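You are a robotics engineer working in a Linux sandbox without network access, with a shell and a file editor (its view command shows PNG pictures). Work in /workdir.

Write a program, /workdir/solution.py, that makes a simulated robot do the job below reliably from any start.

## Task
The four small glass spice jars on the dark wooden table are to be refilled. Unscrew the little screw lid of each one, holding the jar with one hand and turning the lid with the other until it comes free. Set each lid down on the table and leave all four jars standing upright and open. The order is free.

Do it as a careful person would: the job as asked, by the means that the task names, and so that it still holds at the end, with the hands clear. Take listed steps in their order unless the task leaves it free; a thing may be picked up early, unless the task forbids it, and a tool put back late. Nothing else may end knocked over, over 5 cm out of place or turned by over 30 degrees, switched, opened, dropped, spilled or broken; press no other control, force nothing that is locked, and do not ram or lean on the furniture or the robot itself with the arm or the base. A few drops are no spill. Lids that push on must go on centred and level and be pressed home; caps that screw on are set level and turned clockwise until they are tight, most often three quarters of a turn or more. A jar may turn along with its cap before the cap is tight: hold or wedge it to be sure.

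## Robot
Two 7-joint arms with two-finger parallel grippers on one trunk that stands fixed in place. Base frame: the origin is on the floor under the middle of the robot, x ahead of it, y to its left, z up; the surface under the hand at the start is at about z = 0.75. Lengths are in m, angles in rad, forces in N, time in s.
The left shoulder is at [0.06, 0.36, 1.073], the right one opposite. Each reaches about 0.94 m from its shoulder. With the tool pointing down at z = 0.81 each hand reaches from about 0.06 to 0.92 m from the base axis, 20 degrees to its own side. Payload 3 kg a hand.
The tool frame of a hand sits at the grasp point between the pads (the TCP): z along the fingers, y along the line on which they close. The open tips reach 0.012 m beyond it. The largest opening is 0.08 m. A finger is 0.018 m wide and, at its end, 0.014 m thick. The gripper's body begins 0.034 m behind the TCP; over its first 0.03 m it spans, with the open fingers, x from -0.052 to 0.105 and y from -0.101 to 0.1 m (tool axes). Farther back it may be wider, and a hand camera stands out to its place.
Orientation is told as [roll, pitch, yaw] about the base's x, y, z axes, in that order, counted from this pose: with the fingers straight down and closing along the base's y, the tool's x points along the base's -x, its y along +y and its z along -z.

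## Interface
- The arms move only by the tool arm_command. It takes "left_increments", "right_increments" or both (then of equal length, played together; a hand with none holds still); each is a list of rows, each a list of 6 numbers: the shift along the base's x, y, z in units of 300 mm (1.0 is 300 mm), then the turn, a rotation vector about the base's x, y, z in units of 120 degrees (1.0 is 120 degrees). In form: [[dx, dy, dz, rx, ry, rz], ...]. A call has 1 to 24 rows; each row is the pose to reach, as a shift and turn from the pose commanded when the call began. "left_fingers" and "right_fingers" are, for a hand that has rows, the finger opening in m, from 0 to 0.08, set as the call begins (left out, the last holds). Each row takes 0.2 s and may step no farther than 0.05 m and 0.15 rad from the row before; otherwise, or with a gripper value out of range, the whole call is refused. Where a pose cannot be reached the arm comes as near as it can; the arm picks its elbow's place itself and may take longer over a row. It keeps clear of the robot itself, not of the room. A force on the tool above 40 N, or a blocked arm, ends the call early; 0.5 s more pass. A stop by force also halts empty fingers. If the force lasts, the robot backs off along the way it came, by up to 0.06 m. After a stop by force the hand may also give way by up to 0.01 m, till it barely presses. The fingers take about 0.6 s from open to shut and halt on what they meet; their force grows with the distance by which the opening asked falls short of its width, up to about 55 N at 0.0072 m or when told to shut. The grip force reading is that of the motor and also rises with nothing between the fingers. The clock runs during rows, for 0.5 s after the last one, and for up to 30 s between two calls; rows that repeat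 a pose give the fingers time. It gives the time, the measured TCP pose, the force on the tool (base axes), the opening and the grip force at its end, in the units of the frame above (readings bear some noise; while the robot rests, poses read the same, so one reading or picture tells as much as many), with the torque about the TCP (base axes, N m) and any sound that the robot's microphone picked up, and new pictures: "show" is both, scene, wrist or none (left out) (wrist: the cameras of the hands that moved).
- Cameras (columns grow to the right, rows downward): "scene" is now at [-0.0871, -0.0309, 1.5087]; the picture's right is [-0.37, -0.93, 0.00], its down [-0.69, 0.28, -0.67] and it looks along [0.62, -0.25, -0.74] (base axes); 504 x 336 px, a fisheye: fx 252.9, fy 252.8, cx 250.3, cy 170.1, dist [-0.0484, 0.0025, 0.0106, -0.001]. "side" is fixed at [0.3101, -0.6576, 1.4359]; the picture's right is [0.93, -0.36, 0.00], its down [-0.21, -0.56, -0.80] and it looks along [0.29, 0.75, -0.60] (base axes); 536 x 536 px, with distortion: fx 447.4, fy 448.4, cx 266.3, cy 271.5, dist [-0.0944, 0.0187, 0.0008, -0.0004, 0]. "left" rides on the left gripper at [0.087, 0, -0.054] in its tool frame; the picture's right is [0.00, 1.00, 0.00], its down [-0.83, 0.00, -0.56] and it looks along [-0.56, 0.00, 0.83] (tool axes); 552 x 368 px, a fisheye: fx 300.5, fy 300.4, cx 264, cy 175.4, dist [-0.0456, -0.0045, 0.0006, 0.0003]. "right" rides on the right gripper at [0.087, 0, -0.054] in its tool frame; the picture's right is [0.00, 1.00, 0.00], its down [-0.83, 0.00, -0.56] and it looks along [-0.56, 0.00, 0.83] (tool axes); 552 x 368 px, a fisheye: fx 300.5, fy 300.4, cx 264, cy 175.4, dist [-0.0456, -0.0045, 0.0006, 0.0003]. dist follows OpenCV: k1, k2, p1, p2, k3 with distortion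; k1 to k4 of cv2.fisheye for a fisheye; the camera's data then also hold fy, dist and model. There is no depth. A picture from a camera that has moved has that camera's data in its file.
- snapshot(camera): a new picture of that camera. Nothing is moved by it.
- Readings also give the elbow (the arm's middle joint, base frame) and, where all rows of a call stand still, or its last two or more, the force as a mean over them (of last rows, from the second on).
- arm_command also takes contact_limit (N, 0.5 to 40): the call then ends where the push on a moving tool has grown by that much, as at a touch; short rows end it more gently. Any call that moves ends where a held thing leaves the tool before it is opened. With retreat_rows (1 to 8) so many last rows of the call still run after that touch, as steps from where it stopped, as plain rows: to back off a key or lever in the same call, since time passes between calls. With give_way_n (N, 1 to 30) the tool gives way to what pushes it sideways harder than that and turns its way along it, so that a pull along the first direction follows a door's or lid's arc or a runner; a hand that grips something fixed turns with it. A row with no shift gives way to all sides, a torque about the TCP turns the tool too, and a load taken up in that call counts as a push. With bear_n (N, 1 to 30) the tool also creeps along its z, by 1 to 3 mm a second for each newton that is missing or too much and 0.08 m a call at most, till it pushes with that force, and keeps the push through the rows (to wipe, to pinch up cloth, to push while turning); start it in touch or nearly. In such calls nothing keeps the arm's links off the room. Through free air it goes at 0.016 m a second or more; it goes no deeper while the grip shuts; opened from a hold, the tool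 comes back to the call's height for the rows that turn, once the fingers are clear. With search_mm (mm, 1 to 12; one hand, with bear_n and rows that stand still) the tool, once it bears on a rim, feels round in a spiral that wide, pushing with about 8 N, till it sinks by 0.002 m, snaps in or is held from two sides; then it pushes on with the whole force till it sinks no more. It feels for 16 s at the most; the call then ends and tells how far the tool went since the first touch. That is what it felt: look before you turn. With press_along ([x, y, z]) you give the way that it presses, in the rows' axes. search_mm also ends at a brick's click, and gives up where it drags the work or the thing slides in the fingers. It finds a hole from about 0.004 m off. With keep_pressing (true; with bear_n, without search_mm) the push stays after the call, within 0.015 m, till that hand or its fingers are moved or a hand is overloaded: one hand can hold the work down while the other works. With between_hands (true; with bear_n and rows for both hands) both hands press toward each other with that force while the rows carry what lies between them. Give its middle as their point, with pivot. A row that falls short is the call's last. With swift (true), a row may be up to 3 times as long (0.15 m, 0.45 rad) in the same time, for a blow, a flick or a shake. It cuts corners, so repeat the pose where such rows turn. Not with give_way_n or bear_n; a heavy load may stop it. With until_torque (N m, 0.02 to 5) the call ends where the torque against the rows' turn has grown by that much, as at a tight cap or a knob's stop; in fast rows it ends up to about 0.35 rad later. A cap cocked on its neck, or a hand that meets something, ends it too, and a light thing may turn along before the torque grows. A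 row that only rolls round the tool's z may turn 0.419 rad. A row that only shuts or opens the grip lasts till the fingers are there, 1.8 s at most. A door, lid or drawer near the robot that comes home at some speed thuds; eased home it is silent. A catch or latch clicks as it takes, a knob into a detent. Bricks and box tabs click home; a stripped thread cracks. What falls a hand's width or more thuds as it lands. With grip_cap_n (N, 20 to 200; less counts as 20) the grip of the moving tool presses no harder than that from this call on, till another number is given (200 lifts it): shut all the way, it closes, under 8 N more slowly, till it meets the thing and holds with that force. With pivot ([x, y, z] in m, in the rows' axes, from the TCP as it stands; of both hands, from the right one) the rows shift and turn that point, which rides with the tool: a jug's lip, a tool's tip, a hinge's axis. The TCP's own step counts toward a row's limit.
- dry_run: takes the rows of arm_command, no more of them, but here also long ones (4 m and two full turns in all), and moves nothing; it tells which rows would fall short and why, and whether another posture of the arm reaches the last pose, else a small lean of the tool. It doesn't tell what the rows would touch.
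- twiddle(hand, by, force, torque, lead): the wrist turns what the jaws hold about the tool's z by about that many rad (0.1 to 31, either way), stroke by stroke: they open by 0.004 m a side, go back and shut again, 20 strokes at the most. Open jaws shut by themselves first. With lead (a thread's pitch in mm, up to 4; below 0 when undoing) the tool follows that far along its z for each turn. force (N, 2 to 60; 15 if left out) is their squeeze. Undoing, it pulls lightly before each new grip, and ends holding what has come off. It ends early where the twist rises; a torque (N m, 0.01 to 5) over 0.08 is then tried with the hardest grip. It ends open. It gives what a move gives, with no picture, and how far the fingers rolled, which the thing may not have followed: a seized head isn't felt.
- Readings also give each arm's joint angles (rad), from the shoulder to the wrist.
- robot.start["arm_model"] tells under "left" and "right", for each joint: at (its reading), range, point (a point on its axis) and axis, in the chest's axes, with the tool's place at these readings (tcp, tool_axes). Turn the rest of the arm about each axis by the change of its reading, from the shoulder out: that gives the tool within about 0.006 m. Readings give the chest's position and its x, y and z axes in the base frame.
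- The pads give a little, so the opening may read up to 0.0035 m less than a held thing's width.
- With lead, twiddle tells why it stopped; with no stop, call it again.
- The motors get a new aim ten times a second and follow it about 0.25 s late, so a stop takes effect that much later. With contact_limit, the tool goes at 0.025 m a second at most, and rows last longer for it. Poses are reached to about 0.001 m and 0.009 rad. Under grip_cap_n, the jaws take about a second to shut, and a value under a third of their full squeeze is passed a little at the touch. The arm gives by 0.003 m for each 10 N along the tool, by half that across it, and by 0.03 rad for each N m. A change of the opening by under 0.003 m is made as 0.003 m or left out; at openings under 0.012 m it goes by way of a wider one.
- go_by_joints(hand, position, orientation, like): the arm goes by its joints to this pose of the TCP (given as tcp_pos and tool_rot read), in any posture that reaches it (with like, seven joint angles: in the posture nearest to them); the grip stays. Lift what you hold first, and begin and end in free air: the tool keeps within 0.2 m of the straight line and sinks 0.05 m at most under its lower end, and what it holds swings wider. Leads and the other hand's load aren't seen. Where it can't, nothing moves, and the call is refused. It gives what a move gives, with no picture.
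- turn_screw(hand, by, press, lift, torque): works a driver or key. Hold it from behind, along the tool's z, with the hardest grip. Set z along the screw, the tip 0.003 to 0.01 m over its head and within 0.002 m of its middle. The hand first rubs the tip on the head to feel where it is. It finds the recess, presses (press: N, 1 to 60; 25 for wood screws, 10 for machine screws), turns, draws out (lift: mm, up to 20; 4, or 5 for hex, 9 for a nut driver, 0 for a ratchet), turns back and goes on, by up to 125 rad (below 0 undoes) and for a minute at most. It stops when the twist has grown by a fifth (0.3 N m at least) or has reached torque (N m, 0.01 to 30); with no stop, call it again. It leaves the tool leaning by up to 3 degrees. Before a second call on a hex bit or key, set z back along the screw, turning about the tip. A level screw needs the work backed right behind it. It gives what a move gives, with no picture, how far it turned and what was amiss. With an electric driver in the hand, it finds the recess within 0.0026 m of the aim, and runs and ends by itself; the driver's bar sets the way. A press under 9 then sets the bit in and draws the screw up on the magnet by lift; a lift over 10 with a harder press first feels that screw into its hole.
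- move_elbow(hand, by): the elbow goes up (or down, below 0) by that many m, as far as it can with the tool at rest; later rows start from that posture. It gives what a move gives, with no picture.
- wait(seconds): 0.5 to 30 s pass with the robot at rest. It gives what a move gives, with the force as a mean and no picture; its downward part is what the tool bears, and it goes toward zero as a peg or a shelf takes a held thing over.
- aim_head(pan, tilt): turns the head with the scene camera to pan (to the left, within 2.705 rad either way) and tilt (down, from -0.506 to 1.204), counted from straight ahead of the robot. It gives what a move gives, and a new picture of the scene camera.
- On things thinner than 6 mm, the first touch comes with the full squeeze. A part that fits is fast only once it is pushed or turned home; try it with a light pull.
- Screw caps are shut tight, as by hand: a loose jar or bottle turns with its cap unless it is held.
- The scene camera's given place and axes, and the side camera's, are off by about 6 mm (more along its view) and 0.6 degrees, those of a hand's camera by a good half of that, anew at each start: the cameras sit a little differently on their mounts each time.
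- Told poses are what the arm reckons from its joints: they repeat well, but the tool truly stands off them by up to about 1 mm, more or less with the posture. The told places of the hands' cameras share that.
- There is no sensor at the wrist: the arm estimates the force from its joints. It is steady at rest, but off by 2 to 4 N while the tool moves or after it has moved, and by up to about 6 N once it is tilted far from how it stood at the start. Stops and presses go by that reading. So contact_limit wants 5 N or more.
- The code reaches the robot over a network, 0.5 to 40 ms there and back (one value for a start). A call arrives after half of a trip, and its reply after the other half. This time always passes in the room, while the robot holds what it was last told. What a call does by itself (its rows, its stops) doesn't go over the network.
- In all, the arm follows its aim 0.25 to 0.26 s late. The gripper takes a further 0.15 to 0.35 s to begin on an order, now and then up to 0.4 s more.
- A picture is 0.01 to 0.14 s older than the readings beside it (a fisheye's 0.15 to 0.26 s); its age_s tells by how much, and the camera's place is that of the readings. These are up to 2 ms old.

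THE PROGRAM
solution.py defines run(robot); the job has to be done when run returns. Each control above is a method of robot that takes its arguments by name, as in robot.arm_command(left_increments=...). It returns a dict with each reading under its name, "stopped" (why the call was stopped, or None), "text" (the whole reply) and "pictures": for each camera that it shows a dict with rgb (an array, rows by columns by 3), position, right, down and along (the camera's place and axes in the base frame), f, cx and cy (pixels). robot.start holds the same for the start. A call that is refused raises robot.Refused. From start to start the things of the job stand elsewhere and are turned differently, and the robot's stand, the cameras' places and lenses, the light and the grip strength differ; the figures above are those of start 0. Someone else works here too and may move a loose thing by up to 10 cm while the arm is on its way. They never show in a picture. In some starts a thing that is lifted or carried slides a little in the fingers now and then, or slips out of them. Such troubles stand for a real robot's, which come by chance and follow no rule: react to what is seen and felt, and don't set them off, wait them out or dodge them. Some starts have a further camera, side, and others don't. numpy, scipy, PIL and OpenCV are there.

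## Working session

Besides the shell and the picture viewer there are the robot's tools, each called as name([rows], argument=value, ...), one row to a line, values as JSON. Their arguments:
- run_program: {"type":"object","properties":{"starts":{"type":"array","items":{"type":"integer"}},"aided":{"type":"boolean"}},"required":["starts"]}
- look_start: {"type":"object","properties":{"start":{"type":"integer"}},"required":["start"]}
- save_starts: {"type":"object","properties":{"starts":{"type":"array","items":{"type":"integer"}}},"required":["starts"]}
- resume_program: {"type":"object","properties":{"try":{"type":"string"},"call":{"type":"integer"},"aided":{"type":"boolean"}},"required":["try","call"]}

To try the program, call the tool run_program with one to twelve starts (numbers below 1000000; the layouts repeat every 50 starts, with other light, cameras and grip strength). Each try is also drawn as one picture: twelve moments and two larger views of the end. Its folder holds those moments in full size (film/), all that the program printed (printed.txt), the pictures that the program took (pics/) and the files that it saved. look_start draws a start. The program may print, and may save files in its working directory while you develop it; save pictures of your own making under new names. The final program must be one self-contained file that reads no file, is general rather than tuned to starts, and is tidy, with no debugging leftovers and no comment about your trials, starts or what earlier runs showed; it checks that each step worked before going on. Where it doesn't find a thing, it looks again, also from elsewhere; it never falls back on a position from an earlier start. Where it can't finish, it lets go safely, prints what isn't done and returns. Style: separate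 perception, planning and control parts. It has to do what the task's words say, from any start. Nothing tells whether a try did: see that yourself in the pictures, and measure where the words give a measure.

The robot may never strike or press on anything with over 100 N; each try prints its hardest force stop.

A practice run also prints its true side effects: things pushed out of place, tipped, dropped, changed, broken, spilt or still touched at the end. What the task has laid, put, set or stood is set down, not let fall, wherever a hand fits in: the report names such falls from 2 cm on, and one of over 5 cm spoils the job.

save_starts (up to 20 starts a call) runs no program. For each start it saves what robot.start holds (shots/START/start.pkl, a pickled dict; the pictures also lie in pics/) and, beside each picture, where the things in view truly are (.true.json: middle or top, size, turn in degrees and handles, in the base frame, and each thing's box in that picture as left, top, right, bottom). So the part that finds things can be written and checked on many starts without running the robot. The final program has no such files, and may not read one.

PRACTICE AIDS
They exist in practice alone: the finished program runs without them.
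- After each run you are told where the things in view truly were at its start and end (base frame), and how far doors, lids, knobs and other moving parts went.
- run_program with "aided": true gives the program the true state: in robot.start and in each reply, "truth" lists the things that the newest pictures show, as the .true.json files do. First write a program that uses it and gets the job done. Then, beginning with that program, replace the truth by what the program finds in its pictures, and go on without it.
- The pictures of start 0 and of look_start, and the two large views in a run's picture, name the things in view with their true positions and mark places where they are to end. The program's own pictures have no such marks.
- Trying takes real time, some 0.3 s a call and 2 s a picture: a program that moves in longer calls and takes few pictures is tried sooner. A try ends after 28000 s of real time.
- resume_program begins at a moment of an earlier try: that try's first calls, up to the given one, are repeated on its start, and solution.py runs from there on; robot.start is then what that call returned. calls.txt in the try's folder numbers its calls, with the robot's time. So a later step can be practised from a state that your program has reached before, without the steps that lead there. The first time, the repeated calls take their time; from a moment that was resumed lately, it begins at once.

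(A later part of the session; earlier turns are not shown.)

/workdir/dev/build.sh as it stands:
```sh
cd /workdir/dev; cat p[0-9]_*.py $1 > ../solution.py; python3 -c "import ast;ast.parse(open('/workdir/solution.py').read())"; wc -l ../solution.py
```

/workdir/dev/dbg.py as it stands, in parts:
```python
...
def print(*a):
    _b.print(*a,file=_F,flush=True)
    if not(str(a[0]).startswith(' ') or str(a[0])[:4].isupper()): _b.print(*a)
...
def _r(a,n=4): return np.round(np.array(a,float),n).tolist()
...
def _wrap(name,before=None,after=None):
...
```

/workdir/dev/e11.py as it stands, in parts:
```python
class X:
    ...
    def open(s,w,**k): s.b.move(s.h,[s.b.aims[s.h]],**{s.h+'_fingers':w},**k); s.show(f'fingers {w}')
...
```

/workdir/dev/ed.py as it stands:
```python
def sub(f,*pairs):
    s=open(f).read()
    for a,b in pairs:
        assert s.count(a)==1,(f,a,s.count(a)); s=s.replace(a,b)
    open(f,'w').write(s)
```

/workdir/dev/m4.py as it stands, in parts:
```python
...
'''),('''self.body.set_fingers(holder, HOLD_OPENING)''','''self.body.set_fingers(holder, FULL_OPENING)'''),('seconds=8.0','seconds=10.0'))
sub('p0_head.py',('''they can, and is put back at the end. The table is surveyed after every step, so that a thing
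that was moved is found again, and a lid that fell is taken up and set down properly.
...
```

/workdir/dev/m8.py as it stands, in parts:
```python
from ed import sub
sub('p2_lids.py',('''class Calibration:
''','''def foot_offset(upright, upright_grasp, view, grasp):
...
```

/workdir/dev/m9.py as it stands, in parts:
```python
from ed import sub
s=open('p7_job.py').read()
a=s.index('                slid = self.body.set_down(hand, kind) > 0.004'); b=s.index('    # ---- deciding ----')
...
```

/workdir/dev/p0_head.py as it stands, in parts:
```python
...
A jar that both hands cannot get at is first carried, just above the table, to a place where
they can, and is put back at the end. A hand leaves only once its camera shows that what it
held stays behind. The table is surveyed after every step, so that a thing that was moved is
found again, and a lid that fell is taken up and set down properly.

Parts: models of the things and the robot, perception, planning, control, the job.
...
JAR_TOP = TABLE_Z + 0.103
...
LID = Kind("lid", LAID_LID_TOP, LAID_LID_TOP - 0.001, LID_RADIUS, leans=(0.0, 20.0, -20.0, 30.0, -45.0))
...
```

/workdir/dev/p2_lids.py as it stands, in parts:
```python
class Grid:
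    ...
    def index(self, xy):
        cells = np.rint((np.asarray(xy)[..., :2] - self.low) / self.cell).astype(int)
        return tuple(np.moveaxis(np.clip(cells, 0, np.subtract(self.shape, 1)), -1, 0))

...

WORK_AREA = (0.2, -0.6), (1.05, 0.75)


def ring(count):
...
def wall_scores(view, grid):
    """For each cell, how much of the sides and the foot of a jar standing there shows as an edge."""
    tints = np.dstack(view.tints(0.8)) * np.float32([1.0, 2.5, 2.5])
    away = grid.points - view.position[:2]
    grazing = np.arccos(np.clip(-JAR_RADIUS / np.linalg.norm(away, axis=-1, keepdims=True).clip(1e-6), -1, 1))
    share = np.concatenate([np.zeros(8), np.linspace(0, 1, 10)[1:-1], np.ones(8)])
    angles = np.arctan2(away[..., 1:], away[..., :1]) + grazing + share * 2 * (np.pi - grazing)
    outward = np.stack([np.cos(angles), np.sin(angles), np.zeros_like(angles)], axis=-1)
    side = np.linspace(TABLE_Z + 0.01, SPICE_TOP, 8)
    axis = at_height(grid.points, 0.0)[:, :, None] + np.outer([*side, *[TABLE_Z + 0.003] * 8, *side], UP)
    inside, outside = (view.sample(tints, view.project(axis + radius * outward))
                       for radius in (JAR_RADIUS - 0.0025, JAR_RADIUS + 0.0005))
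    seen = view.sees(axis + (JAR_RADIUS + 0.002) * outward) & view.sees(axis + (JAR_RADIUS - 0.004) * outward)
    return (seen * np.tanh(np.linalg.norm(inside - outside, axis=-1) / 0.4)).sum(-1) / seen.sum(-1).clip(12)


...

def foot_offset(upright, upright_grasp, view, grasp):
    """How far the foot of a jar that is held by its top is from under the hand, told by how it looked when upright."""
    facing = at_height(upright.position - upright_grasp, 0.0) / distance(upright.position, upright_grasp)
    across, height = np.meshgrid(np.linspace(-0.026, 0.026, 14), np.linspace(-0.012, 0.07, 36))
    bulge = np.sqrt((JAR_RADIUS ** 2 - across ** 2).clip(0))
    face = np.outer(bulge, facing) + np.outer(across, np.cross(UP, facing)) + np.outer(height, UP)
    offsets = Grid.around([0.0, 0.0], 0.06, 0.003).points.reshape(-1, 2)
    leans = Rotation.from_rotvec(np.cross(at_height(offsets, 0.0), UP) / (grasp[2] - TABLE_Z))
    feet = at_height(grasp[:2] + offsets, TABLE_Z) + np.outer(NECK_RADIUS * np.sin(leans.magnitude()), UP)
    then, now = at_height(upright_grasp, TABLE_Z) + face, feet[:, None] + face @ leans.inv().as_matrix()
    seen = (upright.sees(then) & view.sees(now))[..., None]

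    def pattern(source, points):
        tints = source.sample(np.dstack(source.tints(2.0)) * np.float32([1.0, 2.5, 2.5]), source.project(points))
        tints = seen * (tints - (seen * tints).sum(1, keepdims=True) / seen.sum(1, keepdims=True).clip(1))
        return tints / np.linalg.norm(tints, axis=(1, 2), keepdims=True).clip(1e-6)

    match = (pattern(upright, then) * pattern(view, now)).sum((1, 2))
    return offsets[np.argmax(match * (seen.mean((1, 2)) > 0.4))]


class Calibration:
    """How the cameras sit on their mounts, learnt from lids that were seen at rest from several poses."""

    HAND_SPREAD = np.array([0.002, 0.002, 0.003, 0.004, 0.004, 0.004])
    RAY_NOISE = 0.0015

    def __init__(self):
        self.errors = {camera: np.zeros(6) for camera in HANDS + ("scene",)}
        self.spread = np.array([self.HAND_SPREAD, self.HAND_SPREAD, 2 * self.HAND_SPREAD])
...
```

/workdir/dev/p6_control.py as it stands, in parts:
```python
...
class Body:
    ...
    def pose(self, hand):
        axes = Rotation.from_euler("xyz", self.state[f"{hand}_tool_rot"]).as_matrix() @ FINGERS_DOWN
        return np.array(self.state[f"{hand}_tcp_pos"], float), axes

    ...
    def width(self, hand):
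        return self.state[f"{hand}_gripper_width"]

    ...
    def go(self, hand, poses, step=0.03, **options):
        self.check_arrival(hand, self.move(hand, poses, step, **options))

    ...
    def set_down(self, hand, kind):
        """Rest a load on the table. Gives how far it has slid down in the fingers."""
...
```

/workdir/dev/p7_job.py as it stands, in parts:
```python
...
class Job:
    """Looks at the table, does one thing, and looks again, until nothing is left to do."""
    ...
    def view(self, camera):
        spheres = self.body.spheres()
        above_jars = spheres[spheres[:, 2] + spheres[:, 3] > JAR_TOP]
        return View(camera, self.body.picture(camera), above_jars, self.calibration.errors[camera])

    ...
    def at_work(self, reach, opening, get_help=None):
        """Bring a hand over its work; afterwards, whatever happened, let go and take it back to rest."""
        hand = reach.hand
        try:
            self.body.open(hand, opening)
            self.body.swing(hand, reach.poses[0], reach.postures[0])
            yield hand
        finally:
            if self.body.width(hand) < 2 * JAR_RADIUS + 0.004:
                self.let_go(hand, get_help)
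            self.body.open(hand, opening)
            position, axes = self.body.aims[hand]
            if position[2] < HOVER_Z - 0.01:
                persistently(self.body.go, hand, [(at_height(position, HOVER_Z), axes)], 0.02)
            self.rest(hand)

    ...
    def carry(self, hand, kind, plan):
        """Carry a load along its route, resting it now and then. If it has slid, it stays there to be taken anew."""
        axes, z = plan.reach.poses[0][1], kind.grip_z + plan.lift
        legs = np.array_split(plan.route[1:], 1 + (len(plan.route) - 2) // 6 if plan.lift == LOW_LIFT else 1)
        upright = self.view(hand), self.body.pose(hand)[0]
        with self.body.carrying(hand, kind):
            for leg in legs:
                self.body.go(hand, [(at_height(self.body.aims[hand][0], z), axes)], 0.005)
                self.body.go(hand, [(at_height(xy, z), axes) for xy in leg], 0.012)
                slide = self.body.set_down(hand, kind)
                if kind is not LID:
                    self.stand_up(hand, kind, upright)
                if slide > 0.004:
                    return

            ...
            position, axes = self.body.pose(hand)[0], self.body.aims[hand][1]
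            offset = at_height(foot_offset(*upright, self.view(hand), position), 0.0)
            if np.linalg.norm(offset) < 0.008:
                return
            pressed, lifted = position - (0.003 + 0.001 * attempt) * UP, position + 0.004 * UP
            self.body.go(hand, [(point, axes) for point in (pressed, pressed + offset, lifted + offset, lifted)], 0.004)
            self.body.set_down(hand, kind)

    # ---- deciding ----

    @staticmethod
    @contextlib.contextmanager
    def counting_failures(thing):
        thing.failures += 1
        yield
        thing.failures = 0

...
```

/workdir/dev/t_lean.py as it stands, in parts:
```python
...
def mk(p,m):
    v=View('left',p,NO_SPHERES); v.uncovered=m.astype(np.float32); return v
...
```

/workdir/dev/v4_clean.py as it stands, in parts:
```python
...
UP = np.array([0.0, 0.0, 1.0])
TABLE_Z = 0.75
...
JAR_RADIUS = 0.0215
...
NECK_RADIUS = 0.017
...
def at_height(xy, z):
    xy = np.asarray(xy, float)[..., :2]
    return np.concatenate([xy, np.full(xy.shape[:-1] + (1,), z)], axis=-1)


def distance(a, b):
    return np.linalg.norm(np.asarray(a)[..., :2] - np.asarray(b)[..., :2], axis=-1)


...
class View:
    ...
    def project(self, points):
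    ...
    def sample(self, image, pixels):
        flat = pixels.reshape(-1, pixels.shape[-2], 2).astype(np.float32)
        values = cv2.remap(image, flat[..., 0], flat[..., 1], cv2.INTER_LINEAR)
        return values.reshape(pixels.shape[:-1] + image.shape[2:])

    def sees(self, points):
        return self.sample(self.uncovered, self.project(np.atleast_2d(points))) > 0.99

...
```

View /workdir/dev/t.png

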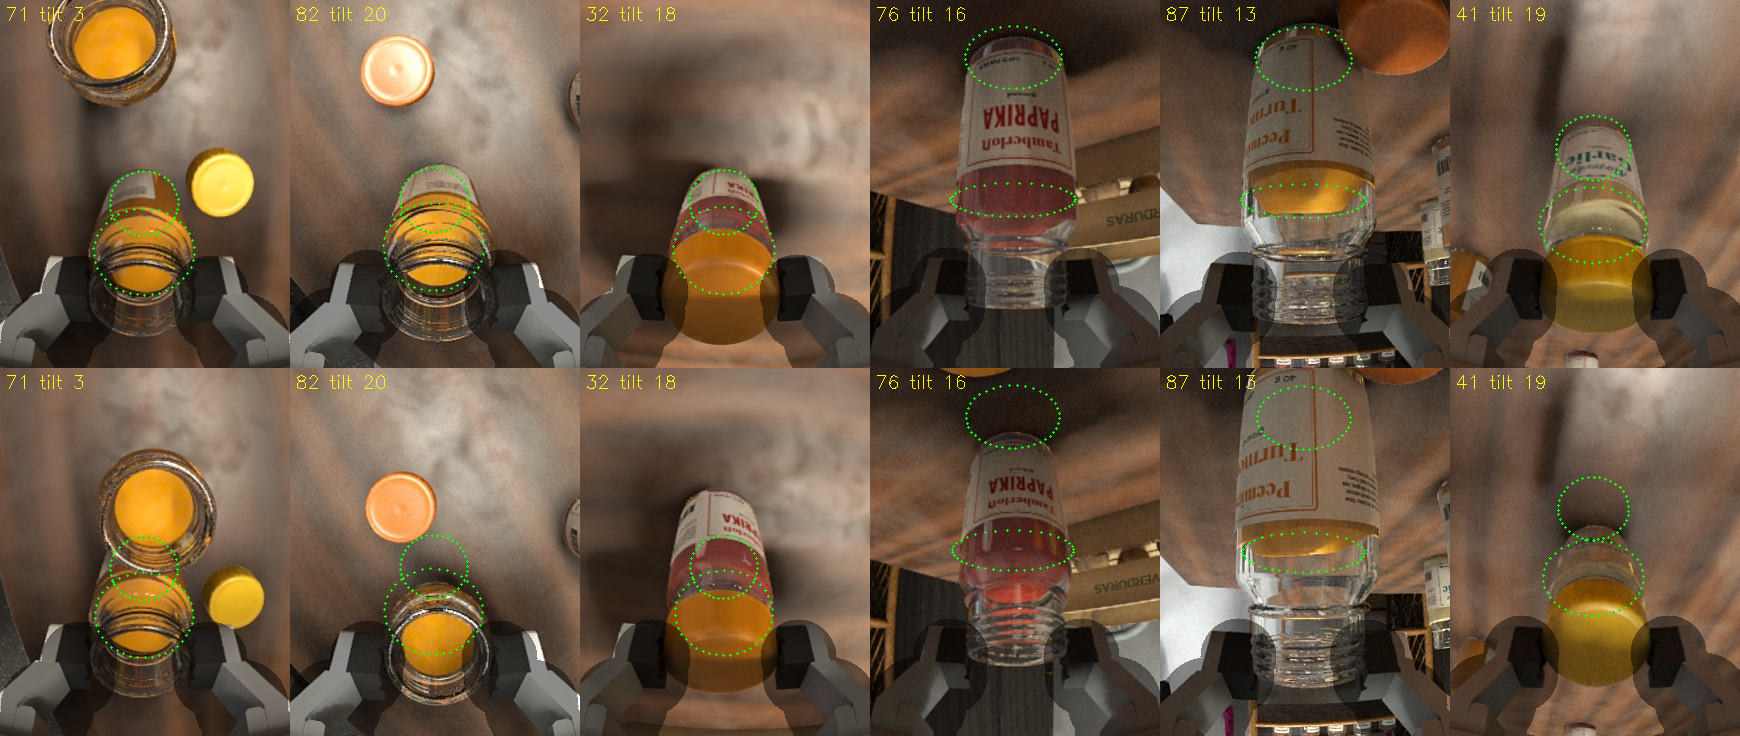

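```bash
cd /workdir/dev && cat > t_l3.py <<'E'
from t_lean import *
def est(upright, upright_grasp, view, grasp, top, low, blur, wide, pivot=0.093):
    facing = at_height(upright.position - upright_grasp, 0.0) / distance(upright.position, upright_grasp)
    aside=np.cross(UP, facing)
    across, height = np.meshgrid(np.linspace(-wide, wide, 14), np.linspace(low, top, 36))
    bulge = np.sqrt((JAR_RADIUS ** 2 - across ** 2).clip(0))
    face = np.outer(bulge, facing) + np.outer(across, aside) + np.outer(height, UP)
    swing,cock=(a.reshape(-1,1)*0.003 for a in np.mgrid[-16:17,-6:7])
    offsets=swing*facing+cock*aside
    leans = Rotation.from_rotvec(np.cross(offsets, UP) / pivot)
    feet = at_height(grasp + offsets, TABLE_Z) + np.outer(NECK_RADIUS * np.sin(leans.magnitude()), UP)
    then, now = at_height(upright_grasp, TABLE_Z) + face, feet[:, None] + face @ leans.inv().as_matrix()
    seen = (upright.sees(then) & view.sees(now))[..., None]
    def pattern(source, points):
        tints = source.sample(np.dstack(source.tints(blur)) * np.float32([1.0, 2.5, 2.5]), source.project(points))
        tints = seen * (tints - (seen * tints).sum(1, keepdims=True) / seen.sum(1, keepdims=True).clip(1))
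        return tints / np.linalg.norm(tints, axis=(1, 2), keepdims=True).clip(1e-6)
    match = (pattern(upright, then) * pattern(view, now)).sum((1, 2))* (seen.mean((1, 2)) > 0.4)
    return match,offsets
D=D[:103]
V=[(mk(d['u'],d['um']),mk(d['v'],d['vm'])) for d in D]
T=[]
for d in D:
    t=(np.array(d['t']['centre'])-d['g']-(np.array(d['t0']['centre'])-d['ug']))[:2]
    T.append(t/max(np.linalg.norm(t),1e-6)*np.radians(d['t']['tilt'])*0.085)
for top,low,blur,wide in [(0.07,-0.012,2,0.026),(0.08,-0.012,2,0.026),(0.08,-0.006,2,0.026),(0.08,-0.012,3.5,0.026),(0.08,-0.012,2,0.031),(0.07,-0.012,3.5,0.031),(0.08,-0.012,1.2,0.024)]:
    R=[est(u,d['ug'],v,d['g'],top,low,blur,wide) for d,(u,v) in zip(D,V)]
    for pr in (0,1.5,3):
        mg=[];er=[]
        for (m,o),t in zip(R,T):
            s=m-pr*np.linalg.norm(o,axis=1); e=distance(o,t)
            mg.append(s[e<0.01].max()-s[e>0.018].max()); er.append(1000*e[s.argmax()])
        print(top,low,blur,wide,pr,'rms',np.sqrt(np.mean(np.square(er))).round(1),'max',np.sort(er)[-3:].round(),[(int(i),round(float(mg[i]),2)) for i in np.argsort(mg)[:5]])
E
python3 t_l3.py
```

```text
0.07 -0.012 2 0.026 0 rms 6.4 max [14. 15. 50.] [(71, -0.22), (78, -0.02), (70, 0.0), (101, 0.01), (54, 0.01)]
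0.07 -0.012 2 0.026 1.5 rms 6.3 max [13. 14. 50.] [(71, -0.16), (78, 0.01), (54, 0.01), (87, 0.02), (101, 0.03)]
0.07 -0.012 2 0.026 3 rms 4.1 max [13. 13. 14.] [(71, -0.11), (87, 0.01), (54, 0.01), (82, 0.02), (78, 0.03)]
0.08 -0.012 2 0.026 0 rms 4.3 max [13. 14. 14.] [(71, -0.13), (78, -0.01), (54, 0.01), (53, 0.01), (87, 0.02)]
0.08 -0.012 2 0.026 1.5 rms 4.4 max [14. 14. 14.] [(71, -0.12), (54, 0.01), (87, 0.01), (78, 0.02), (82, 0.04)]
0.08 -0.012 2 0.026 3 rms 4.4 max [14. 14. 17.] [(71, -0.1), (87, -0.0), (54, 0.01), (82, 0.03), (78, 0.04)]
0.08 -0.006 2 0.026 0 rms 4.6 max [14. 14. 17.] [(71, -0.09), (78, -0.03), (53, -0.03), (87, -0.0), (54, 0.03)]
0.08 -0.006 2 0.026 1.5 rms 4.5 max [14. 14. 17.] [(71, -0.05), (87, -0.01), (78, -0.0), (53, 0.0), (54, 0.03)]
0.08 -0.006 2 0.026 3 rms 4.4 max [13. 14. 16.] [(71, -0.03), (87, -0.02), (54, 0.02), (78, 0.02), (53, 0.03)]
0.08 -0.012 3.5 0.026 0 rms 4.7 max [13. 14. 17.] [(71, -0.12), (54, 0.0), (78, 0.0), (87, 0.02), (53, 0.02)]
0.08 -0.012 3.5 0.026 1.5 rms 4.3 max [13. 13. 14.] [(71, -0.11), (54, 0.0), (87, 0.01), (78, 0.02), (53, 0.05)]
0.08 -0.012 3.5 0.026 3 rms 4.3 max [13. 13. 14.] [(71, -0.1), (87, -0.01), (54, 0.0), (78, 0.04), (49, 0.05)]
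0.08 -0.012 2 0.031 0 rms 4.4 max [13. 14. 15.] [(71, -0.04), (78, -0.01), (53, 0.01), (54, 0.01), (87, 0.04)]
0.08 -0.012 2 0.031 1.5 rms 4.2 max [13. 13. 14.] [(71, -0.01), (78, 0.01), (54, 0.01), (87, 0.02), (53, 0.04)]
0.08 -0.012 2 0.031 3 rms 4.2 max [13. 13. 14.] [(87, 0.0), (54, 0.01), (71, 0.02), (82, 0.03), (78, 0.04)]
0.07 -0.012 3.5 0.031 0 rms 5.6 max [14. 15. 36.] [(71, -0.11), (78, -0.0), (102, 0.01), (54, 0.02), (53, 0.02)]
0.07 -0.012 3.5 0.031 1.5 rms 4.5 max [13. 14. 15.] [(71, -0.07), (78, 0.01), (87, 0.02), (54, 0.02), (53, 0.05)]
0.07 -0.012 3.5 0.031 3 rms 4.7 max [14. 15. 16.] [(71, -0.05), (87, 0.0), (54, 0.02), (78, 0.03), (82, 0.05)]
0.08 -0.012 1.2 0.024 0 rms 4.6 max [14. 14. 22.] [(71, -0.21), (101, -0.05), (78, -0.01), (54, -0.01), (53, 0.04)]
0.08 -0.012 1.2 0.024 1.5 rms 4.7 max [14. 14. 22.] [(71, -0.19), (101, -0.02), (54, -0.02), (78, 0.01), (87, 0.03)]
0.08 -0.012 1.2 0.024 3 rms 4.1 max [13. 14. 14.] [(71, -0.17), (54, -0.02), (101, 0.0), (87, 0.02), (78, 0.04)]
```

```bash
cd /workdir/dev && cat > m10.py <<'E'
from ed import sub
s=open('p2_lids.py').read()
a=s.index('def foot_offset'); b=s.index('class Calibration')
s=s[:a]+'''def foot_offset(upright, upright_grasp, view, grasp):
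    """Where the foot of a jar held by its top is, from under the hand: by the lean that best restores its upright look."""
    facing = at_height(upright.position - upright_grasp, 0.0) / distance(upright.position, upright_grasp)
    axes = np.array([facing, np.cross(UP, facing), UP])
    across, height = np.mgrid[-0.031:0.031:14j, -0.012:0.08:36j].reshape(2, -1)
    face = np.column_stack([np.sqrt((JAR_RADIUS ** 2 - across ** 2).clip(0)), across, height]) @ axes
    offsets = 0.003 * np.mgrid[-16:17, -6:7].reshape(2, -1).T @ axes[:2]
    leans = Rotation.from_rotvec(np.cross(offsets, UP) / (JAR_TOP - 0.01 - TABLE_Z))
    feet = at_height(grasp + offsets, TABLE_Z) + np.outer(NECK_RADIUS * np.sin(leans.magnitude()), UP)
    then, now = at_height(upright_grasp, TABLE_Z) + face, feet[:, None] + face @ leans.inv().as_matrix()
    seen = (upright.sees(then) & view.sees(now))[..., None]

    def pattern(source, points):
        tints = source.sample(np.dstack(source.tints(2.0)) * TINT_WEIGHTS, source.project(points))
        tints = seen * (tints - (seen * tints).sum(1, keepdims=True) / seen.sum(1, keepdims=True).clip(1))
        return tints / np.linalg.norm(tints, axis=(1, 2), keepdims=True).clip(1e-6)

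    match = (pattern(upright, then) * pattern(view, now)).sum((1, 2)) * (seen.mean((1, 2)) > 0.4)
    return offsets[np.argmax(match - 2 * np.linalg.norm(offsets, axis=1))]


'''+s[b:]
open('p2_lids.py','w').write(s)
sub('p2_lids.py',('np.dstack(view.tints(0.8)) * np.float32([1.0, 2.5, 2.5])','np.dstack(view.tints(0.8)) * TINT_WEIGHTS'),
('''WORK_AREA = (0.2, -0.6), (1.05, 0.75)
''','''WORK_AREA = (0.2, -0.6), (1.05, 0.75)
TINT_WEIGHTS = np.float32([1.0, 2.5, 2.5])
'''))
s=open('p7_job.py').read()
a=s.index('                slide = self.body.set_down(hand, kind)'); b=s.index('    # ---- deciding ----')
s=s[:a]+'''                if self.body.set_down(hand, kind) > 0.002:
                    if kind is not LID:
                        self.stand_up(hand, kind, upright)
                    return

    def stand_up(self, hand, kind, upright):
        """While a jar leans in the fingers, press its foot on the table, bring its top over it and set it down anew."""
        for attempt in range(self.MOST_RIGHTINGS):
            position, axes = self.body.pose(hand)[0], self.body.aims[hand][1]
            offset = foot_offset(*upright, self.view(hand), position)
            if np.linalg.norm(offset) < 0.008:
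                return
            shift = offset * min(0.027 / np.linalg.norm(offset), 1.0)
            pressed, lifted = position - (0.003 + 0.001 * attempt) * UP, position + 0.004 * UP
            self.body.go(hand, [(point, axes) for point in (pressed, pressed + shift, lifted + shift, lifted)], 0.004)
            self.body.set_down(hand, kind)

'''+s[b:]
open('p7_job.py','w').write(s)
sub('p7_job.py',('''            self.body.open(hand, opening)
            position, axes''','''            self.body.open(hand, max(opening, self.body.width(hand)))
            position, axes'''))
sub('p0_head.py',('''they can, and is put back at the end. A hand leaves only once its camera shows that what it
held stays behind. The table is surveyed after every step, so that a thing that was moved is
found again, and a lid that fell is taken up and set down properly.
''','''they can, and is put back at the end; if it slides and leans on the way, it is stood upright
before it is let go. A hand leaves only once its camera shows that what it held stays behind.
The table is surveyed after every step, so that a thing that was moved is found again, and a
lid that fell is taken up and set down properly.
'''))
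E
python3 m10.py; cat >> dbg.py <<'E'
_fo=foot_offset
def foot_offset(*a):
    r=_fo(*a); print('FOOT',_r(1000*r,0)); return r
_wrap('stand_up')
_carry=Job.carry
def _c(self,hand,kind,plan):
    up=self.view(hand),self.body.pose(hand)[0]
    _carry(self,hand,kind,plan)
    if kind is not LID: print('ENDFOOT',_r(1000*_fo(*up,self.view(hand),self.body.pose(hand)[0]),0),'dz',_r(1000*(self.body.pose(hand)[0][2]-kind.grip_z),1))
Job.carry=_c
E
sh build.sh dbg.py; awk 'length>120' p[0-9]_*.py
```

```text
1738 ../solution.py
    """Where the foot of a jar held by its top is, from under the hand: by the lean that best restores its upright look."""
```

run_program(starts=[717,745,722,117,211,308,314,322,534,539,330,338])

```text
start 717: the program ran to its end; ended at 600 s after 397 calls; force stops 1, the hardest at 40 N; side effects: none; picture: runs/065_start717/film.png
truly, at the start (base frame, m): spice jar middle [0.505, 0.385, 0.8], turned 86.0 degrees; spice jar middle [0.598, 0.035, 0.8], turned -2.0 degrees; spice jar middle [0.505, 0.18, 0.8], turned 137.0 degrees; spice jar middle [0.588, 0.238, 0.8], turned 166.0 degrees; lid middle [0.505, 0.385, 0.844], turned 86.0 degrees; lid middle [0.505, 0.18, 0.844], turned 137.0 degrees; lid middle [0.598, 0.035, 0.844], turned -2.0 degrees; pumpkin middle [0.421, 0.525, 0.837], turned -85.0 degrees; lid middle [0.588, 0.238, 0.844], turned 166.0 degrees; quince middle [0.775, 0.409, 0.797], turned -152.0 degrees
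truly, at the end (base frame, m): spice jar middle [0.504, 0.386, 0.8], turned 95.0 degrees; spice jar middle [0.596, 0.033, 0.8], turned 5.0 degrees; spice jar middle [0.505, 0.181, 0.8], turned 138.0 degrees; spice jar middle [0.593, 0.238, 0.8], turned 165.0 degrees
All four jars stand open, and their lids lie on the table.

start 745: the program ran to its end; ended at 985 s after 641 calls; force stops 0; side effects: spice jar/cap on the floor; spice jar broken; spilled 37 ml or g; something was spilt; picture: runs/065_start745/film.png
truly, at the start (base frame, m): spice jar middle [0.41, 0.162, 0.8], turned -117.0 degrees; spice jar middle [0.672, -0.194, 0.8], turned 68.0 degrees; spice jar middle [0.691, -0.121, 0.8], turned 84.0 degrees; spice jar middle [0.8, 0.016, 0.8], turned -130.0 degrees; lid middle [0.672, -0.194, 0.844], turned 68.0 degrees; lid middle [0.691, -0.121, 0.844], turned 84.0 degrees; lid middle [0.41, 0.162, 0.844], turned -117.0 degrees; pumpkin middle [0.54, 0.445, 0.837], turned -89.0 degrees; lid middle [0.8, 0.016, 0.844], turned -130.0 degrees; walnut middle [0.896, -0.133, 0.771], turned -179.0 degrees; quince middle [0.888, 0.207, 0.795], turned -172.0 degrees; walnut middle [0.952, -0.148, 0.771], turned -170.0 degrees; walnut middle [0.932, -0.103, 0.771], turned 29.0 degrees; quince middle [0.885, 0.303, 0.797], turned -156.0 degrees
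truly, at the end (base frame, m): spice jar middle [0.41, 0.161, 0.8], turned -118.0 degrees; spice jar middle [0.671, -0.194, 0.8], turned 68.0 degrees; spice jar middle [8.461, -132.037, -59.971], turned -156.0 degrees; spice jar middle [0.791, 0.014, 0.8], turned -130.0 degrees
Looking again, because the lid slid out of the left hand.
Looking again, because the right hand did not arrive: stopped in row 3 (right hand): the held thing left the tool; the commanded pose is now the measured one.
Looking again, because the left hand did not arrive: stopped in row 11 (left hand): the held thing left the tool; the commanded pose is now the measured one.
Looking again, because the left hand did not arrive: it fell short.
Looking again, because the left hand did not arrive: it fell short.
Looking again, because the right hand did not arrive: stopped in row 1 (right hand): the held thing left the tool; the commanded pose is now the measured one.
Looking again, because the left hand did not arrive: it fell short.
Not done: the shut jar at x = 0.46, y = -0.17 is no longer seen.

start 722: the program ran to its end; ended at 662 s after 428 calls; force stops 0; side effects: spice jar tipped; spice jar was pushed out of place; picture: runs/065_start722/film.png
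truly, at the start (base frame, m): spice jar middle [0.429, 0.051, 0.8], turned -121.0 degrees; spice jar middle [0.507, 0.004, 0.8], turned -79.0 degrees; spice jar middle [0.668, 0.338, 0.8], turned 110.0 degrees; spice jar middle [0.743, 0.027, 0.8], turned -44.0 degrees; lid middle [0.507, 0.004, 0.844], turned -79.0 degrees; lid middle [0.668, 0.338, 0.844], turned 110.0 degrees; pumpkin middle [0.497, 0.414, 0.837], turned -91.0 degrees; lid middle [0.429, 0.051, 0.844], turned -121.0 degrees; lid middle [0.743, 0.027, 0.844], turned -44.0 degrees; walnut middle [0.835, -0.094, 0.772], turned -99.0 degrees; walnut middle [0.844, -0.223, 0.771], turned 28.0 degrees; quince middle [0.84, 0.354, 0.797], turned -56.0 degrees; walnut middle [0.87, -0.147, 0.771], turned 27.0 degrees; quince middle [0.842, 0.451, 0.797], turned 116.0 degrees; quince middle [0.837, 0.26, 0.797], turned -158.0 degrees; walnut middle [0.857, -0.053, 0.771], turned -79.0 degrees
truly, at the end (base frame, m): spice jar middle [0.429, 0.051, 0.8], turned -121.0 degrees; spice jar middle [0.507, 0.004, 0.8], turned -78.0 degrees; spice jar middle [0.688, 0.332, 0.8], turned 115.0 degrees; spice jar middle [0.626, -0.003, 0.772], turned -84.0 degrees; pumpkin middle [0.497, 0.414, 0.837], turned -91.0 degrees
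Not done: the shut jar at x = 0.64, y = -0.00 is no longer seen.

start 117: the program ran to its end; ended at 625 s after 406 calls; force stops 0; side effects: none; picture: runs/065_start117/film.png
truly, at the start (base frame, m): spice jar middle [0.505, 0.385, 0.8], turned 86.0 degrees; spice jar middle [0.598, 0.035, 0.8], turned -2.0 degrees; spice jar middle [0.505, 0.18, 0.8], turned 137.0 degrees; spice jar middle [0.588, 0.238, 0.8], turned 166.0 degrees; pumpkin middle [0.421, 0.525, 0.837], turned -85.0 degrees; lid middle [0.505, 0.385, 0.844], turned 86.0 degrees; lid middle [0.598, 0.035, 0.844], turned -2.0 degrees; lid middle [0.505, 0.18, 0.844], turned 137.0 degrees; lid middle [0.588, 0.238, 0.844], turned 166.0 degrees; quince middle [0.768, 0.502, 0.797], turned -50.0 degrees; quince middle [0.759, 0.599, 0.797], turned 122.0 degrees; quince middle [0.775, 0.408, 0.797], turned -152.0 degrees; walnut middle [0.817, -0.026, 0.771], turned -175.0 degrees; walnut middle [0.811, 0.057, 0.772], turned -92.0 degrees; walnut middle [0.833, -0.071, 0.771], turned 34.0 degrees; quince crate middle [0.818, 0.459, 0.8], turned -85.0 degrees
truly, at the end (base frame, m): spice jar middle [0.505, 0.387, 0.8], turned 95.0 degrees; spice jar middle [0.598, 0.034, 0.8], turned -3.0 degrees; spice jar middle [0.504, 0.18, 0.8], turned 138.0 degrees; spice jar middle [0.586, 0.238, 0.8], turned 165.0 degrees
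All four jars stand open, and their lids lie on the table.

start 211: the program ran to its end; ended at 581 s after 397 calls; force stops 0; side effects: none; picture: runs/065_start211/film.png
truly, at the start (base frame, m): spice jar middle [0.366, 0.01, 0.8], turned 46.0 degrees; spice jar middle [0.59, -0.235, 0.8], turned 171.0 degrees; spice jar middle [0.567, -0.006, 0.8], turned -48.0 degrees; spice jar middle [0.753, -0.332, 0.8], turned 173.0 degrees; lid middle [0.567, -0.006, 0.844], turned -48.0 degrees; lid middle [0.59, -0.235, 0.844], turned 171.0 degrees; quince middle [0.849, 0.173, 0.795], turned -175.0 degrees; quince middle [0.85, 0.269, 0.797], turned -158.0 degrees; lid middle [0.366, 0.01, 0.844], turned 46.0 degrees; pumpkin middle [0.512, 0.426, 0.837], turned -92.0 degrees; quince middle [0.854, 0.363, 0.797], turned -56.0 degrees; quince middle [0.941, 0.169, 0.797], turned -23.0 degrees; walnut middle [0.866, -0.044, 0.771], turned -80.0 degrees; quince crate middle [0.899, 0.314, 0.8], turned -92.0 degrees; quince middle [0.943, 0.265, 0.799], turned 44.0 degrees; walnut middle [0.844, -0.085, 0.772], turned -99.0 degrees
truly, at the end (base frame, m): spice jar middle [0.366, 0.009, 0.8], turned 54.0 degrees; spice jar middle [0.589, -0.236, 0.8], turned 172.0 degrees; spice jar middle [0.566, -0.006, 0.8], turned -49.0 degrees; spice jar middle [0.755, -0.33, 0.8], turned 167.0 degrees; pumpkin middle [0.512, 0.426, 0.837], turned -92.0 degrees
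All four jars stand open, and their lids lie on the table.

start 308: the program ran to its end; ended at 639 s after 441 calls; force stops 0; side effects: none; picture: runs/065_start308/film.png
truly, at the start (base frame, m): spice jar middle [0.544, 0.004, 0.8], turned -22.0 degrees; spice jar middle [0.637, -0.02, 0.8], turned -163.0 degrees; spice jar middle [0.758, 0.091, 0.8], turned 141.0 degrees; spice jar middle [0.644, -0.153, 0.8], turned 129.0 degrees; lid middle [0.644, -0.153, 0.844], turned 129.0 degrees; lid middle [0.544, 0.004, 0.844], turned -22.0 degrees; lid middle [0.637, -0.02, 0.844], turned -163.0 degrees; lid middle [0.758, 0.091, 0.844], turned 141.0 degrees; pumpkin middle [0.482, 0.555, 0.837], turned -86.0 degrees; quince middle [0.842, 0.336, 0.795], turned -169.0 degrees
truly, at the end (base frame, m): spice jar middle [0.543, 0.002, 0.8], turned -15.0 degrees; spice jar middle [0.639, -0.02, 0.8], turned -165.0 degrees; spice jar middle [0.76, 0.092, 0.8], turned 136.0 degrees; spice jar middle [0.643, -0.154, 0.8], turned 128.0 degrees
All four jars stand open, and their lids lie on the table.

start 314: the program ran to its end; ended at 640 s after 444 calls; force stops 0; side effects: none; picture: runs/065_start314/film.png
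truly, at the start (base frame, m): spice jar middle [0.614, 0.186, 0.8], turned 15.0 degrees; spice jar middle [0.593, -0.113, 0.8], turned 141.0 degrees; spice jar middle [0.62, 0.106, 0.8], turned 144.0 degrees; spice jar middle [0.57, -0.226, 0.8], turned 120.0 degrees; lid middle [0.57, -0.226, 0.844], turned 120.0 degrees; lid middle [0.614, 0.186, 0.844], turned 15.0 degrees; lid middle [0.62, 0.106, 0.844], turned 144.0 degrees; pumpkin middle [0.511, 0.35, 0.837], turned -91.0 degrees; lid middle [0.593, -0.113, 0.844], turned 141.0 degrees; quince middle [0.852, 0.197, 0.797], turned -157.0 degrees; quince middle [0.854, 0.291, 0.797], turned -55.0 degrees; quince middle [0.852, 0.101, 0.795], turned -174.0 degrees; walnut middle [0.861, -0.286, 0.771], turned 28.0 degrees
truly, at the end (base frame, m): spice jar middle [0.614, 0.189, 0.8], turned 15.0 degrees; spice jar middle [0.596, -0.114, 0.8], turned 136.0 degrees; spice jar middle [0.621, 0.107, 0.8], turned 143.0 degrees; spice jar middle [0.57, -0.227, 0.8], turned 121.0 degrees; pumpkin middle [0.511, 0.35, 0.837], turned -91.0 degrees
All four jars stand open, and their lids lie on the table.

start 322: the program ran to its end; ended at 634 s after 429 calls; force stops 0; side effects: none; picture: runs/065_start322/film.png
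truly, at the start (base frame, m): spice jar middle [0.429, 0.051, 0.8], turned -121.0 degrees; spice jar middle [0.507, 0.004, 0.8], turned -79.0 degrees; spice jar middle [0.668, 0.338, 0.8], turned 110.0 degrees; spice jar middle [0.743, 0.027, 0.8], turned -44.0 degrees; lid middle [0.507, 0.004, 0.844], turned -79.0 degrees; lid middle [0.429, 0.051, 0.844], turned -121.0 degrees; pumpkin middle [0.497, 0.414, 0.837], turned -91.0 degrees; lid middle [0.668, 0.338, 0.844], turned 110.0 degrees; lid middle [0.743, 0.027, 0.844], turned -44.0 degrees; walnut middle [0.835, -0.094, 0.772], turned -99.0 degrees; walnut middle [0.832, -0.176, 0.771], turned 179.0 degrees; quince middle [0.837, 0.26, 0.797], turned -158.0 degrees; walnut middle [0.857, -0.053, 0.771], turned -79.0 degrees; quince middle [0.84, 0.354, 0.797], turned -56.0 degrees
truly, at the end (base frame, m): spice jar middle [0.429, 0.055, 0.8], turned -120.0 degrees; spice jar middle [0.507, 0.004, 0.8], turned -78.0 degrees; spice jar middle [0.669, 0.34, 0.8], turned 110.0 degrees; spice jar middle [0.747, 0.027, 0.8], turned -44.0 degrees; pumpkin middle [0.497, 0.414, 0.837], turned -91.0 degrees
All four jars stand open, and their lids lie on the table.

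start 534: the program ran to its end; ended at 757 s after 508 calls; force stops 0; side effects: none; picture: runs/065_start534/film.png
truly, at the start (base frame, m): spice jar middle [0.553, 0.056, 0.8], turned 176.0 degrees; spice jar middle [0.62, 0.165, 0.8], turned -108.0 degrees; spice jar middle [0.687, 0.481, 0.8], turned 62.0 degrees; spice jar middle [0.693, 0.324, 0.8], turned 143.0 degrees; lid middle [0.553, 0.056, 0.844], turned 176.0 degrees; lid middle [0.62, 0.165, 0.844], turned -108.0 degrees; pumpkin middle [0.503, 0.484, 0.837], turned -85.0 degrees; lid middle [0.687, 0.481, 0.844], turned 62.0 degrees; lid middle [0.693, 0.324, 0.844], turned 143.0 degrees
truly, at the end (base frame, m): spice jar middle [0.553, 0.056, 0.8], turned -175.0 degrees; spice jar middle [0.621, 0.166, 0.8], turned -105.0 degrees; spice jar middle [0.701, 0.469, 0.8], turned 64.0 degrees; spice jar middle [0.694, 0.33, 0.8], turned 135.0 degrees
All four jars stand open, and their lids lie on the table.

start 539: the program ran to its end; ended at 551 s after 376 calls; force stops 0; side effects: none; picture: runs/065_start539/film.png
truly, at the start (base frame, m): spice jar middle [0.578, 0.064, 0.8], turned 159.0 degrees; spice jar middle [0.624, -0.049, 0.8], turned -68.0 degrees; spice jar middle [0.698, 0.111, 0.8], turned -18.0 degrees; spice jar middle [0.718, -0.131, 0.8], turned -36.0 degrees; lid middle [0.718, -0.131, 0.844], turned -36.0 degrees; lid middle [0.698, 0.111, 0.844], turned -18.0 degrees; lid middle [0.624, -0.049, 0.844], turned -68.0 degrees; lid middle [0.578, 0.064, 0.844], turned 159.0 degrees; pumpkin middle [0.541, 0.465, 0.837], turned -95.0 degrees; quince middle [0.871, 0.29, 0.797], turned -161.0 degrees; quince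 middle [0.864, 0.194, 0.795], turned -178.0 degrees; walnut middle [0.847, -0.192, 0.771], turned 25.0 degrees; walnut middle [0.839, -0.145, 0.771], turned 175.0 degrees; quince middle [0.879, 0.384, 0.797], turned -59.0 degrees; walnut middle [0.846, -0.063, 0.772], turned -102.0 degrees; walnut middle [0.878, -0.118, 0.771], turned 24.0 degrees
truly, at the end (base frame, m): spice jar middle [0.578, 0.063, 0.8], turned 158.0 degrees; spice jar middle [0.624, -0.049, 0.8], turned -67.0 degrees; spice jar middle [0.713, 0.111, 0.8], turned -16.0 degrees; spice jar middle [0.719, -0.132, 0.8], turned -39.0 degrees
All four jars stand open, and their lids lie on the table.

start 330: the program ran to its end; ended at 634 s after 440 calls; force stops 0; side effects: none; picture: runs/065_start330/film.png
truly, at the start (base frame, m): spice jar middle [0.505, -0.039, 0.8], turned -62.0 degrees; spice jar middle [0.535, 0.246, 0.8], turned -56.0 degrees; spice jar middle [0.67, 0.29, 0.8], turned 175.0 degrees; spice jar middle [0.732, -0.077, 0.8], turned -173.0 degrees; lid middle [0.732, -0.077, 0.844], turned -173.0 degrees; lid middle [0.535, 0.246, 0.844], turned -56.0 degrees; lid middle [0.505, -0.039, 0.844], turned -62.0 degrees; lid middle [0.67, 0.29, 0.844], turned 175.0 degrees; walnut middle [0.814, -0.098, 0.771], turned 179.0 degrees; pumpkin middle [0.48, 0.492, 0.837], turned -91.0 degrees; walnut middle [0.826, -0.145, 0.771], turned 28.0 degrees; walnut middle [0.817, -0.016, 0.772], turned -99.0 degrees; walnut middle [0.852, -0.069, 0.771], turned 27.0 degrees; walnut middle [0.87, -0.115, 0.771], turned -172.0 degrees; walnut middle [0.859, -0.019, 0.771], turned -172.0 degrees; walnut crate middle [0.879, -0.036, 0.785], turned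 -91.0 degrees
truly, at the end (base frame, m): spice jar middle [0.504, -0.039, 0.8], turned -62.0 degrees; spice jar middle [0.534, 0.245, 0.8], turned -55.0 degrees; spice jar middle [0.662, 0.29, 0.8], turned 171.0 degrees; spice jar middle [0.718, -0.077, 0.8], turned -174.0 degrees
Looking again, because the lid slid out of the right hand.
All four jars stand open, and their lids lie on the table.

start 338: the program ran to its end; ended at 482 s after 323 calls; force stops 0; side effects: none; picture: runs/065_start338/film.png
truly, at the start (base frame, m): spice jar middle [0.565, 0.098, 0.8], turned -87.0 degrees; spice jar middle [0.357, 0.208, 0.8], turned -1.0 degrees; spice jar middle [0.632, 0.122, 0.8], turned 54.0 degrees; spice jar middle [0.501, -0.044, 0.8], turned -121.0 degrees; pumpkin middle [0.455, 0.46, 0.837], turned -89.0 degrees; lid middle [0.501, -0.044, 0.844], turned -121.0 degrees; lid middle [0.632, 0.122, 0.844], turned 54.0 degrees; lid middle [0.357, 0.208, 0.844], turned -1.0 degrees; quince middle [0.8, 0.416, 0.797], turned -53.0 degrees; lid middle [0.565, 0.098, 0.844], turned -87.0 degrees; quince middle [0.801, 0.322, 0.797], turned -155.0 degrees; walnut middle [0.817, -0.114, 0.771], turned -179.0 degrees; walnut middle [0.83, -0.161, 0.771], turned 31.0 degrees; quince middle [0.797, 0.513, 0.797], turned 119.0 degrees; walnut middle [0.815, -0.032, 0.772], turned -96.0 degrees; walnut middle [0.853, -0.083, 0.771], turned 30.0 degrees
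truly, at the end (base frame, m): spice jar middle [0.565, 0.097, 0.8], turned -86.0 degrees; spice jar middle [0.355, 0.208, 0.8], turned -1.0 degrees; spice jar middle [0.635, 0.123, 0.8], turned 54.0 degrees; spice jar middle [0.501, -0.045, 0.8], turned -123.0 degrees; pumpkin middle [0.455, 0.46, 0.837], turned -89.0 degrees
All four jars stand open, and their lids lie on the table.
```

```bash
cd /workdir/runs; for d in 065_*; do echo "$d: $(grep -E '^(FOOT|ENDFOOT|SHIFT True)' $d/trace.txt | sed 's/\.0\([],]\)/\1/g; s/, 0\]/]/; s/, -0\]/]/; s/ENDFOOT/E/; s/SHIFT True ([0-9, ]*) \([-0-9]*\).*/S\1/; s/ //g' | tr '\n' ' ')"; done; echo; grep -n -E "^(TRANSFER|OPEN_JAR|SURVEY|Look|FOOT|ENDF)" 065_start722/trace.txt | cut -c1-210
```

```text
065_start117: E[0,0]dz-0.3 E[0,0]dz-0.2 FOOT[-3,0] E[-3,0]dz2.8 E[0,0]dz0.2 
065_start211: FOOT[6,-9] FOOT[-0,-6] E[-0,-6]dz7.3 S-7 E[0,0]dz-0.1 FOOT[-12,-18] FOOT[-15,-9] FOOT[-12,3] FOOT[-3,0] E[-3,0]dz5.7 E[-0,-3]dz0.2 
065_start308: E[0,0]dz-0.1 E[0,0]dz0.5 FOOT[-0,15] FOOT[-0,3] E[-0,3]dz8.4 E[0,0]dz-0.2 FOOT[-21,3] FOOT[-3] E[-3]dz7.7 E[0,0]dz-0.3 
065_start314: E[0,0]dz-0.1 E[0,0]dz-0.1 E[0,0]dz0.1 FOOT[12,-6] FOOT[0,0] E[0,0]dz6.5 E[0,0]dz-0.1 E[0,0]dz0.5 
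065_start322: E[0,0]dz0.0 E[0,0]dz0.3 S-6 E[0,0]dz-0.4 FOOT[-19] FOOT[-4] E[-4]dz11.2 E[0,0]dz0.0 
065_start330: E[0,0]dz0.0 FOOT[15,6] FOOT[-3,3] E[-3,3]dz7.7 S4 E[0,0]dz0.3 E[0,0]dz0.3 E[0,0]dz1.0 
065_start338: E[0,0]dz-0.1 E[0,0]dz-0.3 
065_start534: E[-0,16]dz0.2 E[0,0]dz-0.1 E[0,0]dz0.2 FOOT[0,0] E[0,0]dz4.6 E[0,0]dz0.0 FOOT[-3,0] E[-3,0]dz7.7 FOOT[0,0] E[0,0]dz4.3 E[0,0]dz0.0 
065_start539: E[0,0]dz-0.1 E[0,0]dz-0.3 E[0,0]dz0.5 E[0,0]dz0.4 
065_start717: E[0,0]dz0.0 E[0,0]dz-0.1 E[0,0]dz0.0 E[0,0]dz0.3 
065_start722: FOOT[0,0] E[0,0]dz7.4 FOOT[-3,-18] FOOT[-3,-18] FOOT[-3,-18] FOOT[-3,-15] E[-3,-12]dz0.7 E[0,0]dz-0.2 E[0,0]dz-0.1 
065_start745: E[0,0]dz0.0 E[0,0]dz0.0 S-5 E[0,0]dz-0.3 S-5 S7 S-7 E[0,0]dz-0.1 

4:SURVEY t=6 P[[0.49, 0.42, 0.11]] S[0.512, 0.004]3:1.32 S[0.673, 0.34]3:1.30 S[0.433, 0.051]3:1.20 S[0.749, 0.028]2:0.60
12:SURVEY t=22 P[[0.49, 0.42, 0.11]] S[0.508, 0.005]3:1.35 S[0.668, 0.34]3:1.24 S[0.43, 0.052]3:1.13 S[0.743, 0.028]2:0.66
20:SURVEY t=38 P[[0.49, 0.42, 0.11]] S[0.508, 0.005]3:1.33 S[0.668, 0.34]3:1.31 S[0.429, 0.051]3:1.16 S[0.743, 0.028]2:0.65
21:TRANSFER left shut jar lift 0.007 [0.668, 0.34] -> [0.44, 0.16] z-axis [-0.32, -0.12, -0.94]
31:FOOT [0.0, 0.0, 0.0]
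32:ENDFOOT [0.0, 0.0, 0.0] dz 7.4
42:SURVEY t=82 P[[0.49, 0.42, 0.11]] S[0.508, 0.005]5:1.45 S[0.639, 0.22]5:1.69 S[0.429, 0.051]5:1.41 S[0.744, 0.028]3:1.17
43:TRANSFER left shut jar lift 0.007 [0.744, 0.028] -> [0.64, 0.0] z-axis [0.0, 0.0, -1.0]
52:FOOT [-3.0, -18.0, 0.0]
55:FOOT [-3.0, -18.0, 0.0]
58:FOOT [-3.0, -18.0, 0.0]
61:FOOT [-3.0, -15.0, 0.0]
64:ENDFOOT [-3.0, -12.0, 0.0] dz 0.7
77:SURVEY t=158 P[[0.49, 0.42, 0.11]] S[0.508, 0.005]7:1.27 S[0.638, 0.22]7:1.71 S[0.429, 0.051]5:1.41 S[0.64, -0.001]0:0.00
78:TRANSFER left shut jar lift 0.007 [0.638, 0.22] -> [0.64, -0.12] z-axis [0.0, 0.0, -1.0]
93:ENDFOOT [0.0, 0.0, 0.0] dz -0.2
106:SURVEY t=226 P[[0.49, 0.42, 0.11]] S[0.508, 0.005]7:1.24 S[0.64, -0.122]7:1.66 S[0.429, 0.051]6:1.40 S[0.64, -0.001]0:0.00
107:OPEN_JAR [0.64, -0.122] holder right 70.0
171:SURVEY t=349 P[[0.49, 0.42, 0.11]] S[0.508, 0.005]7:1.24 O[0.643, -0.122]7:1.21 S[0.429, 0.051]5:1.44 S[0.64, -0.001]0:0.00 L[0.597, 0.059]7:1.57
172:OPEN_JAR [0.429, 0.051] holder right 60.0
235:SURVEY t=470 P[[0.49, 0.42, 0.11]] S[0.508, 0.005]7:1.15 O[0.642, -0.122]7:1.19 O[0.428, 0.052]6:1.04 S[0.64, -0.001]0:0.00 L[0.597, 0.059]7:1.62 L[0.499, 0.075]5:1.15
236:OPEN_JAR [0.508, 0.005] holder right 70.0
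299:SURVEY t=590 P[[0.49, 0.42, 0.11]] O[0.508, 0.004]7:1.12 O[0.642, -0.122]7:1.18 O[0.43, 0.052]6:1.03 S[0.64, -0.001]0:0.00 L[0.597, 0.059]7:1.54 L[0.499, 0.075]5:1.12 L[0.521, 0.138]7:1.49
300:TRANSFER left open jar lift 0.007 [0.642, -0.122] -> [0.689, 0.333] z-axis [0.0, 0.0, -1.0]
318:ENDFOOT [0.0, 0.0, 0.0] dz -0.1
331:SURVEY t=662 P[[0.49, 0.42, 0.11]] O[0.508, 0.003]7:1.10 O[0.69, 0.334]5:1.27 O[0.43, 0.052]6:1.01 S[0.64, -0.001]0:0.00 L[0.597, 0.059]7:1.65 L[0.499, 0.075]5:1.12 L[0.521, 0.138]7:1.42
```

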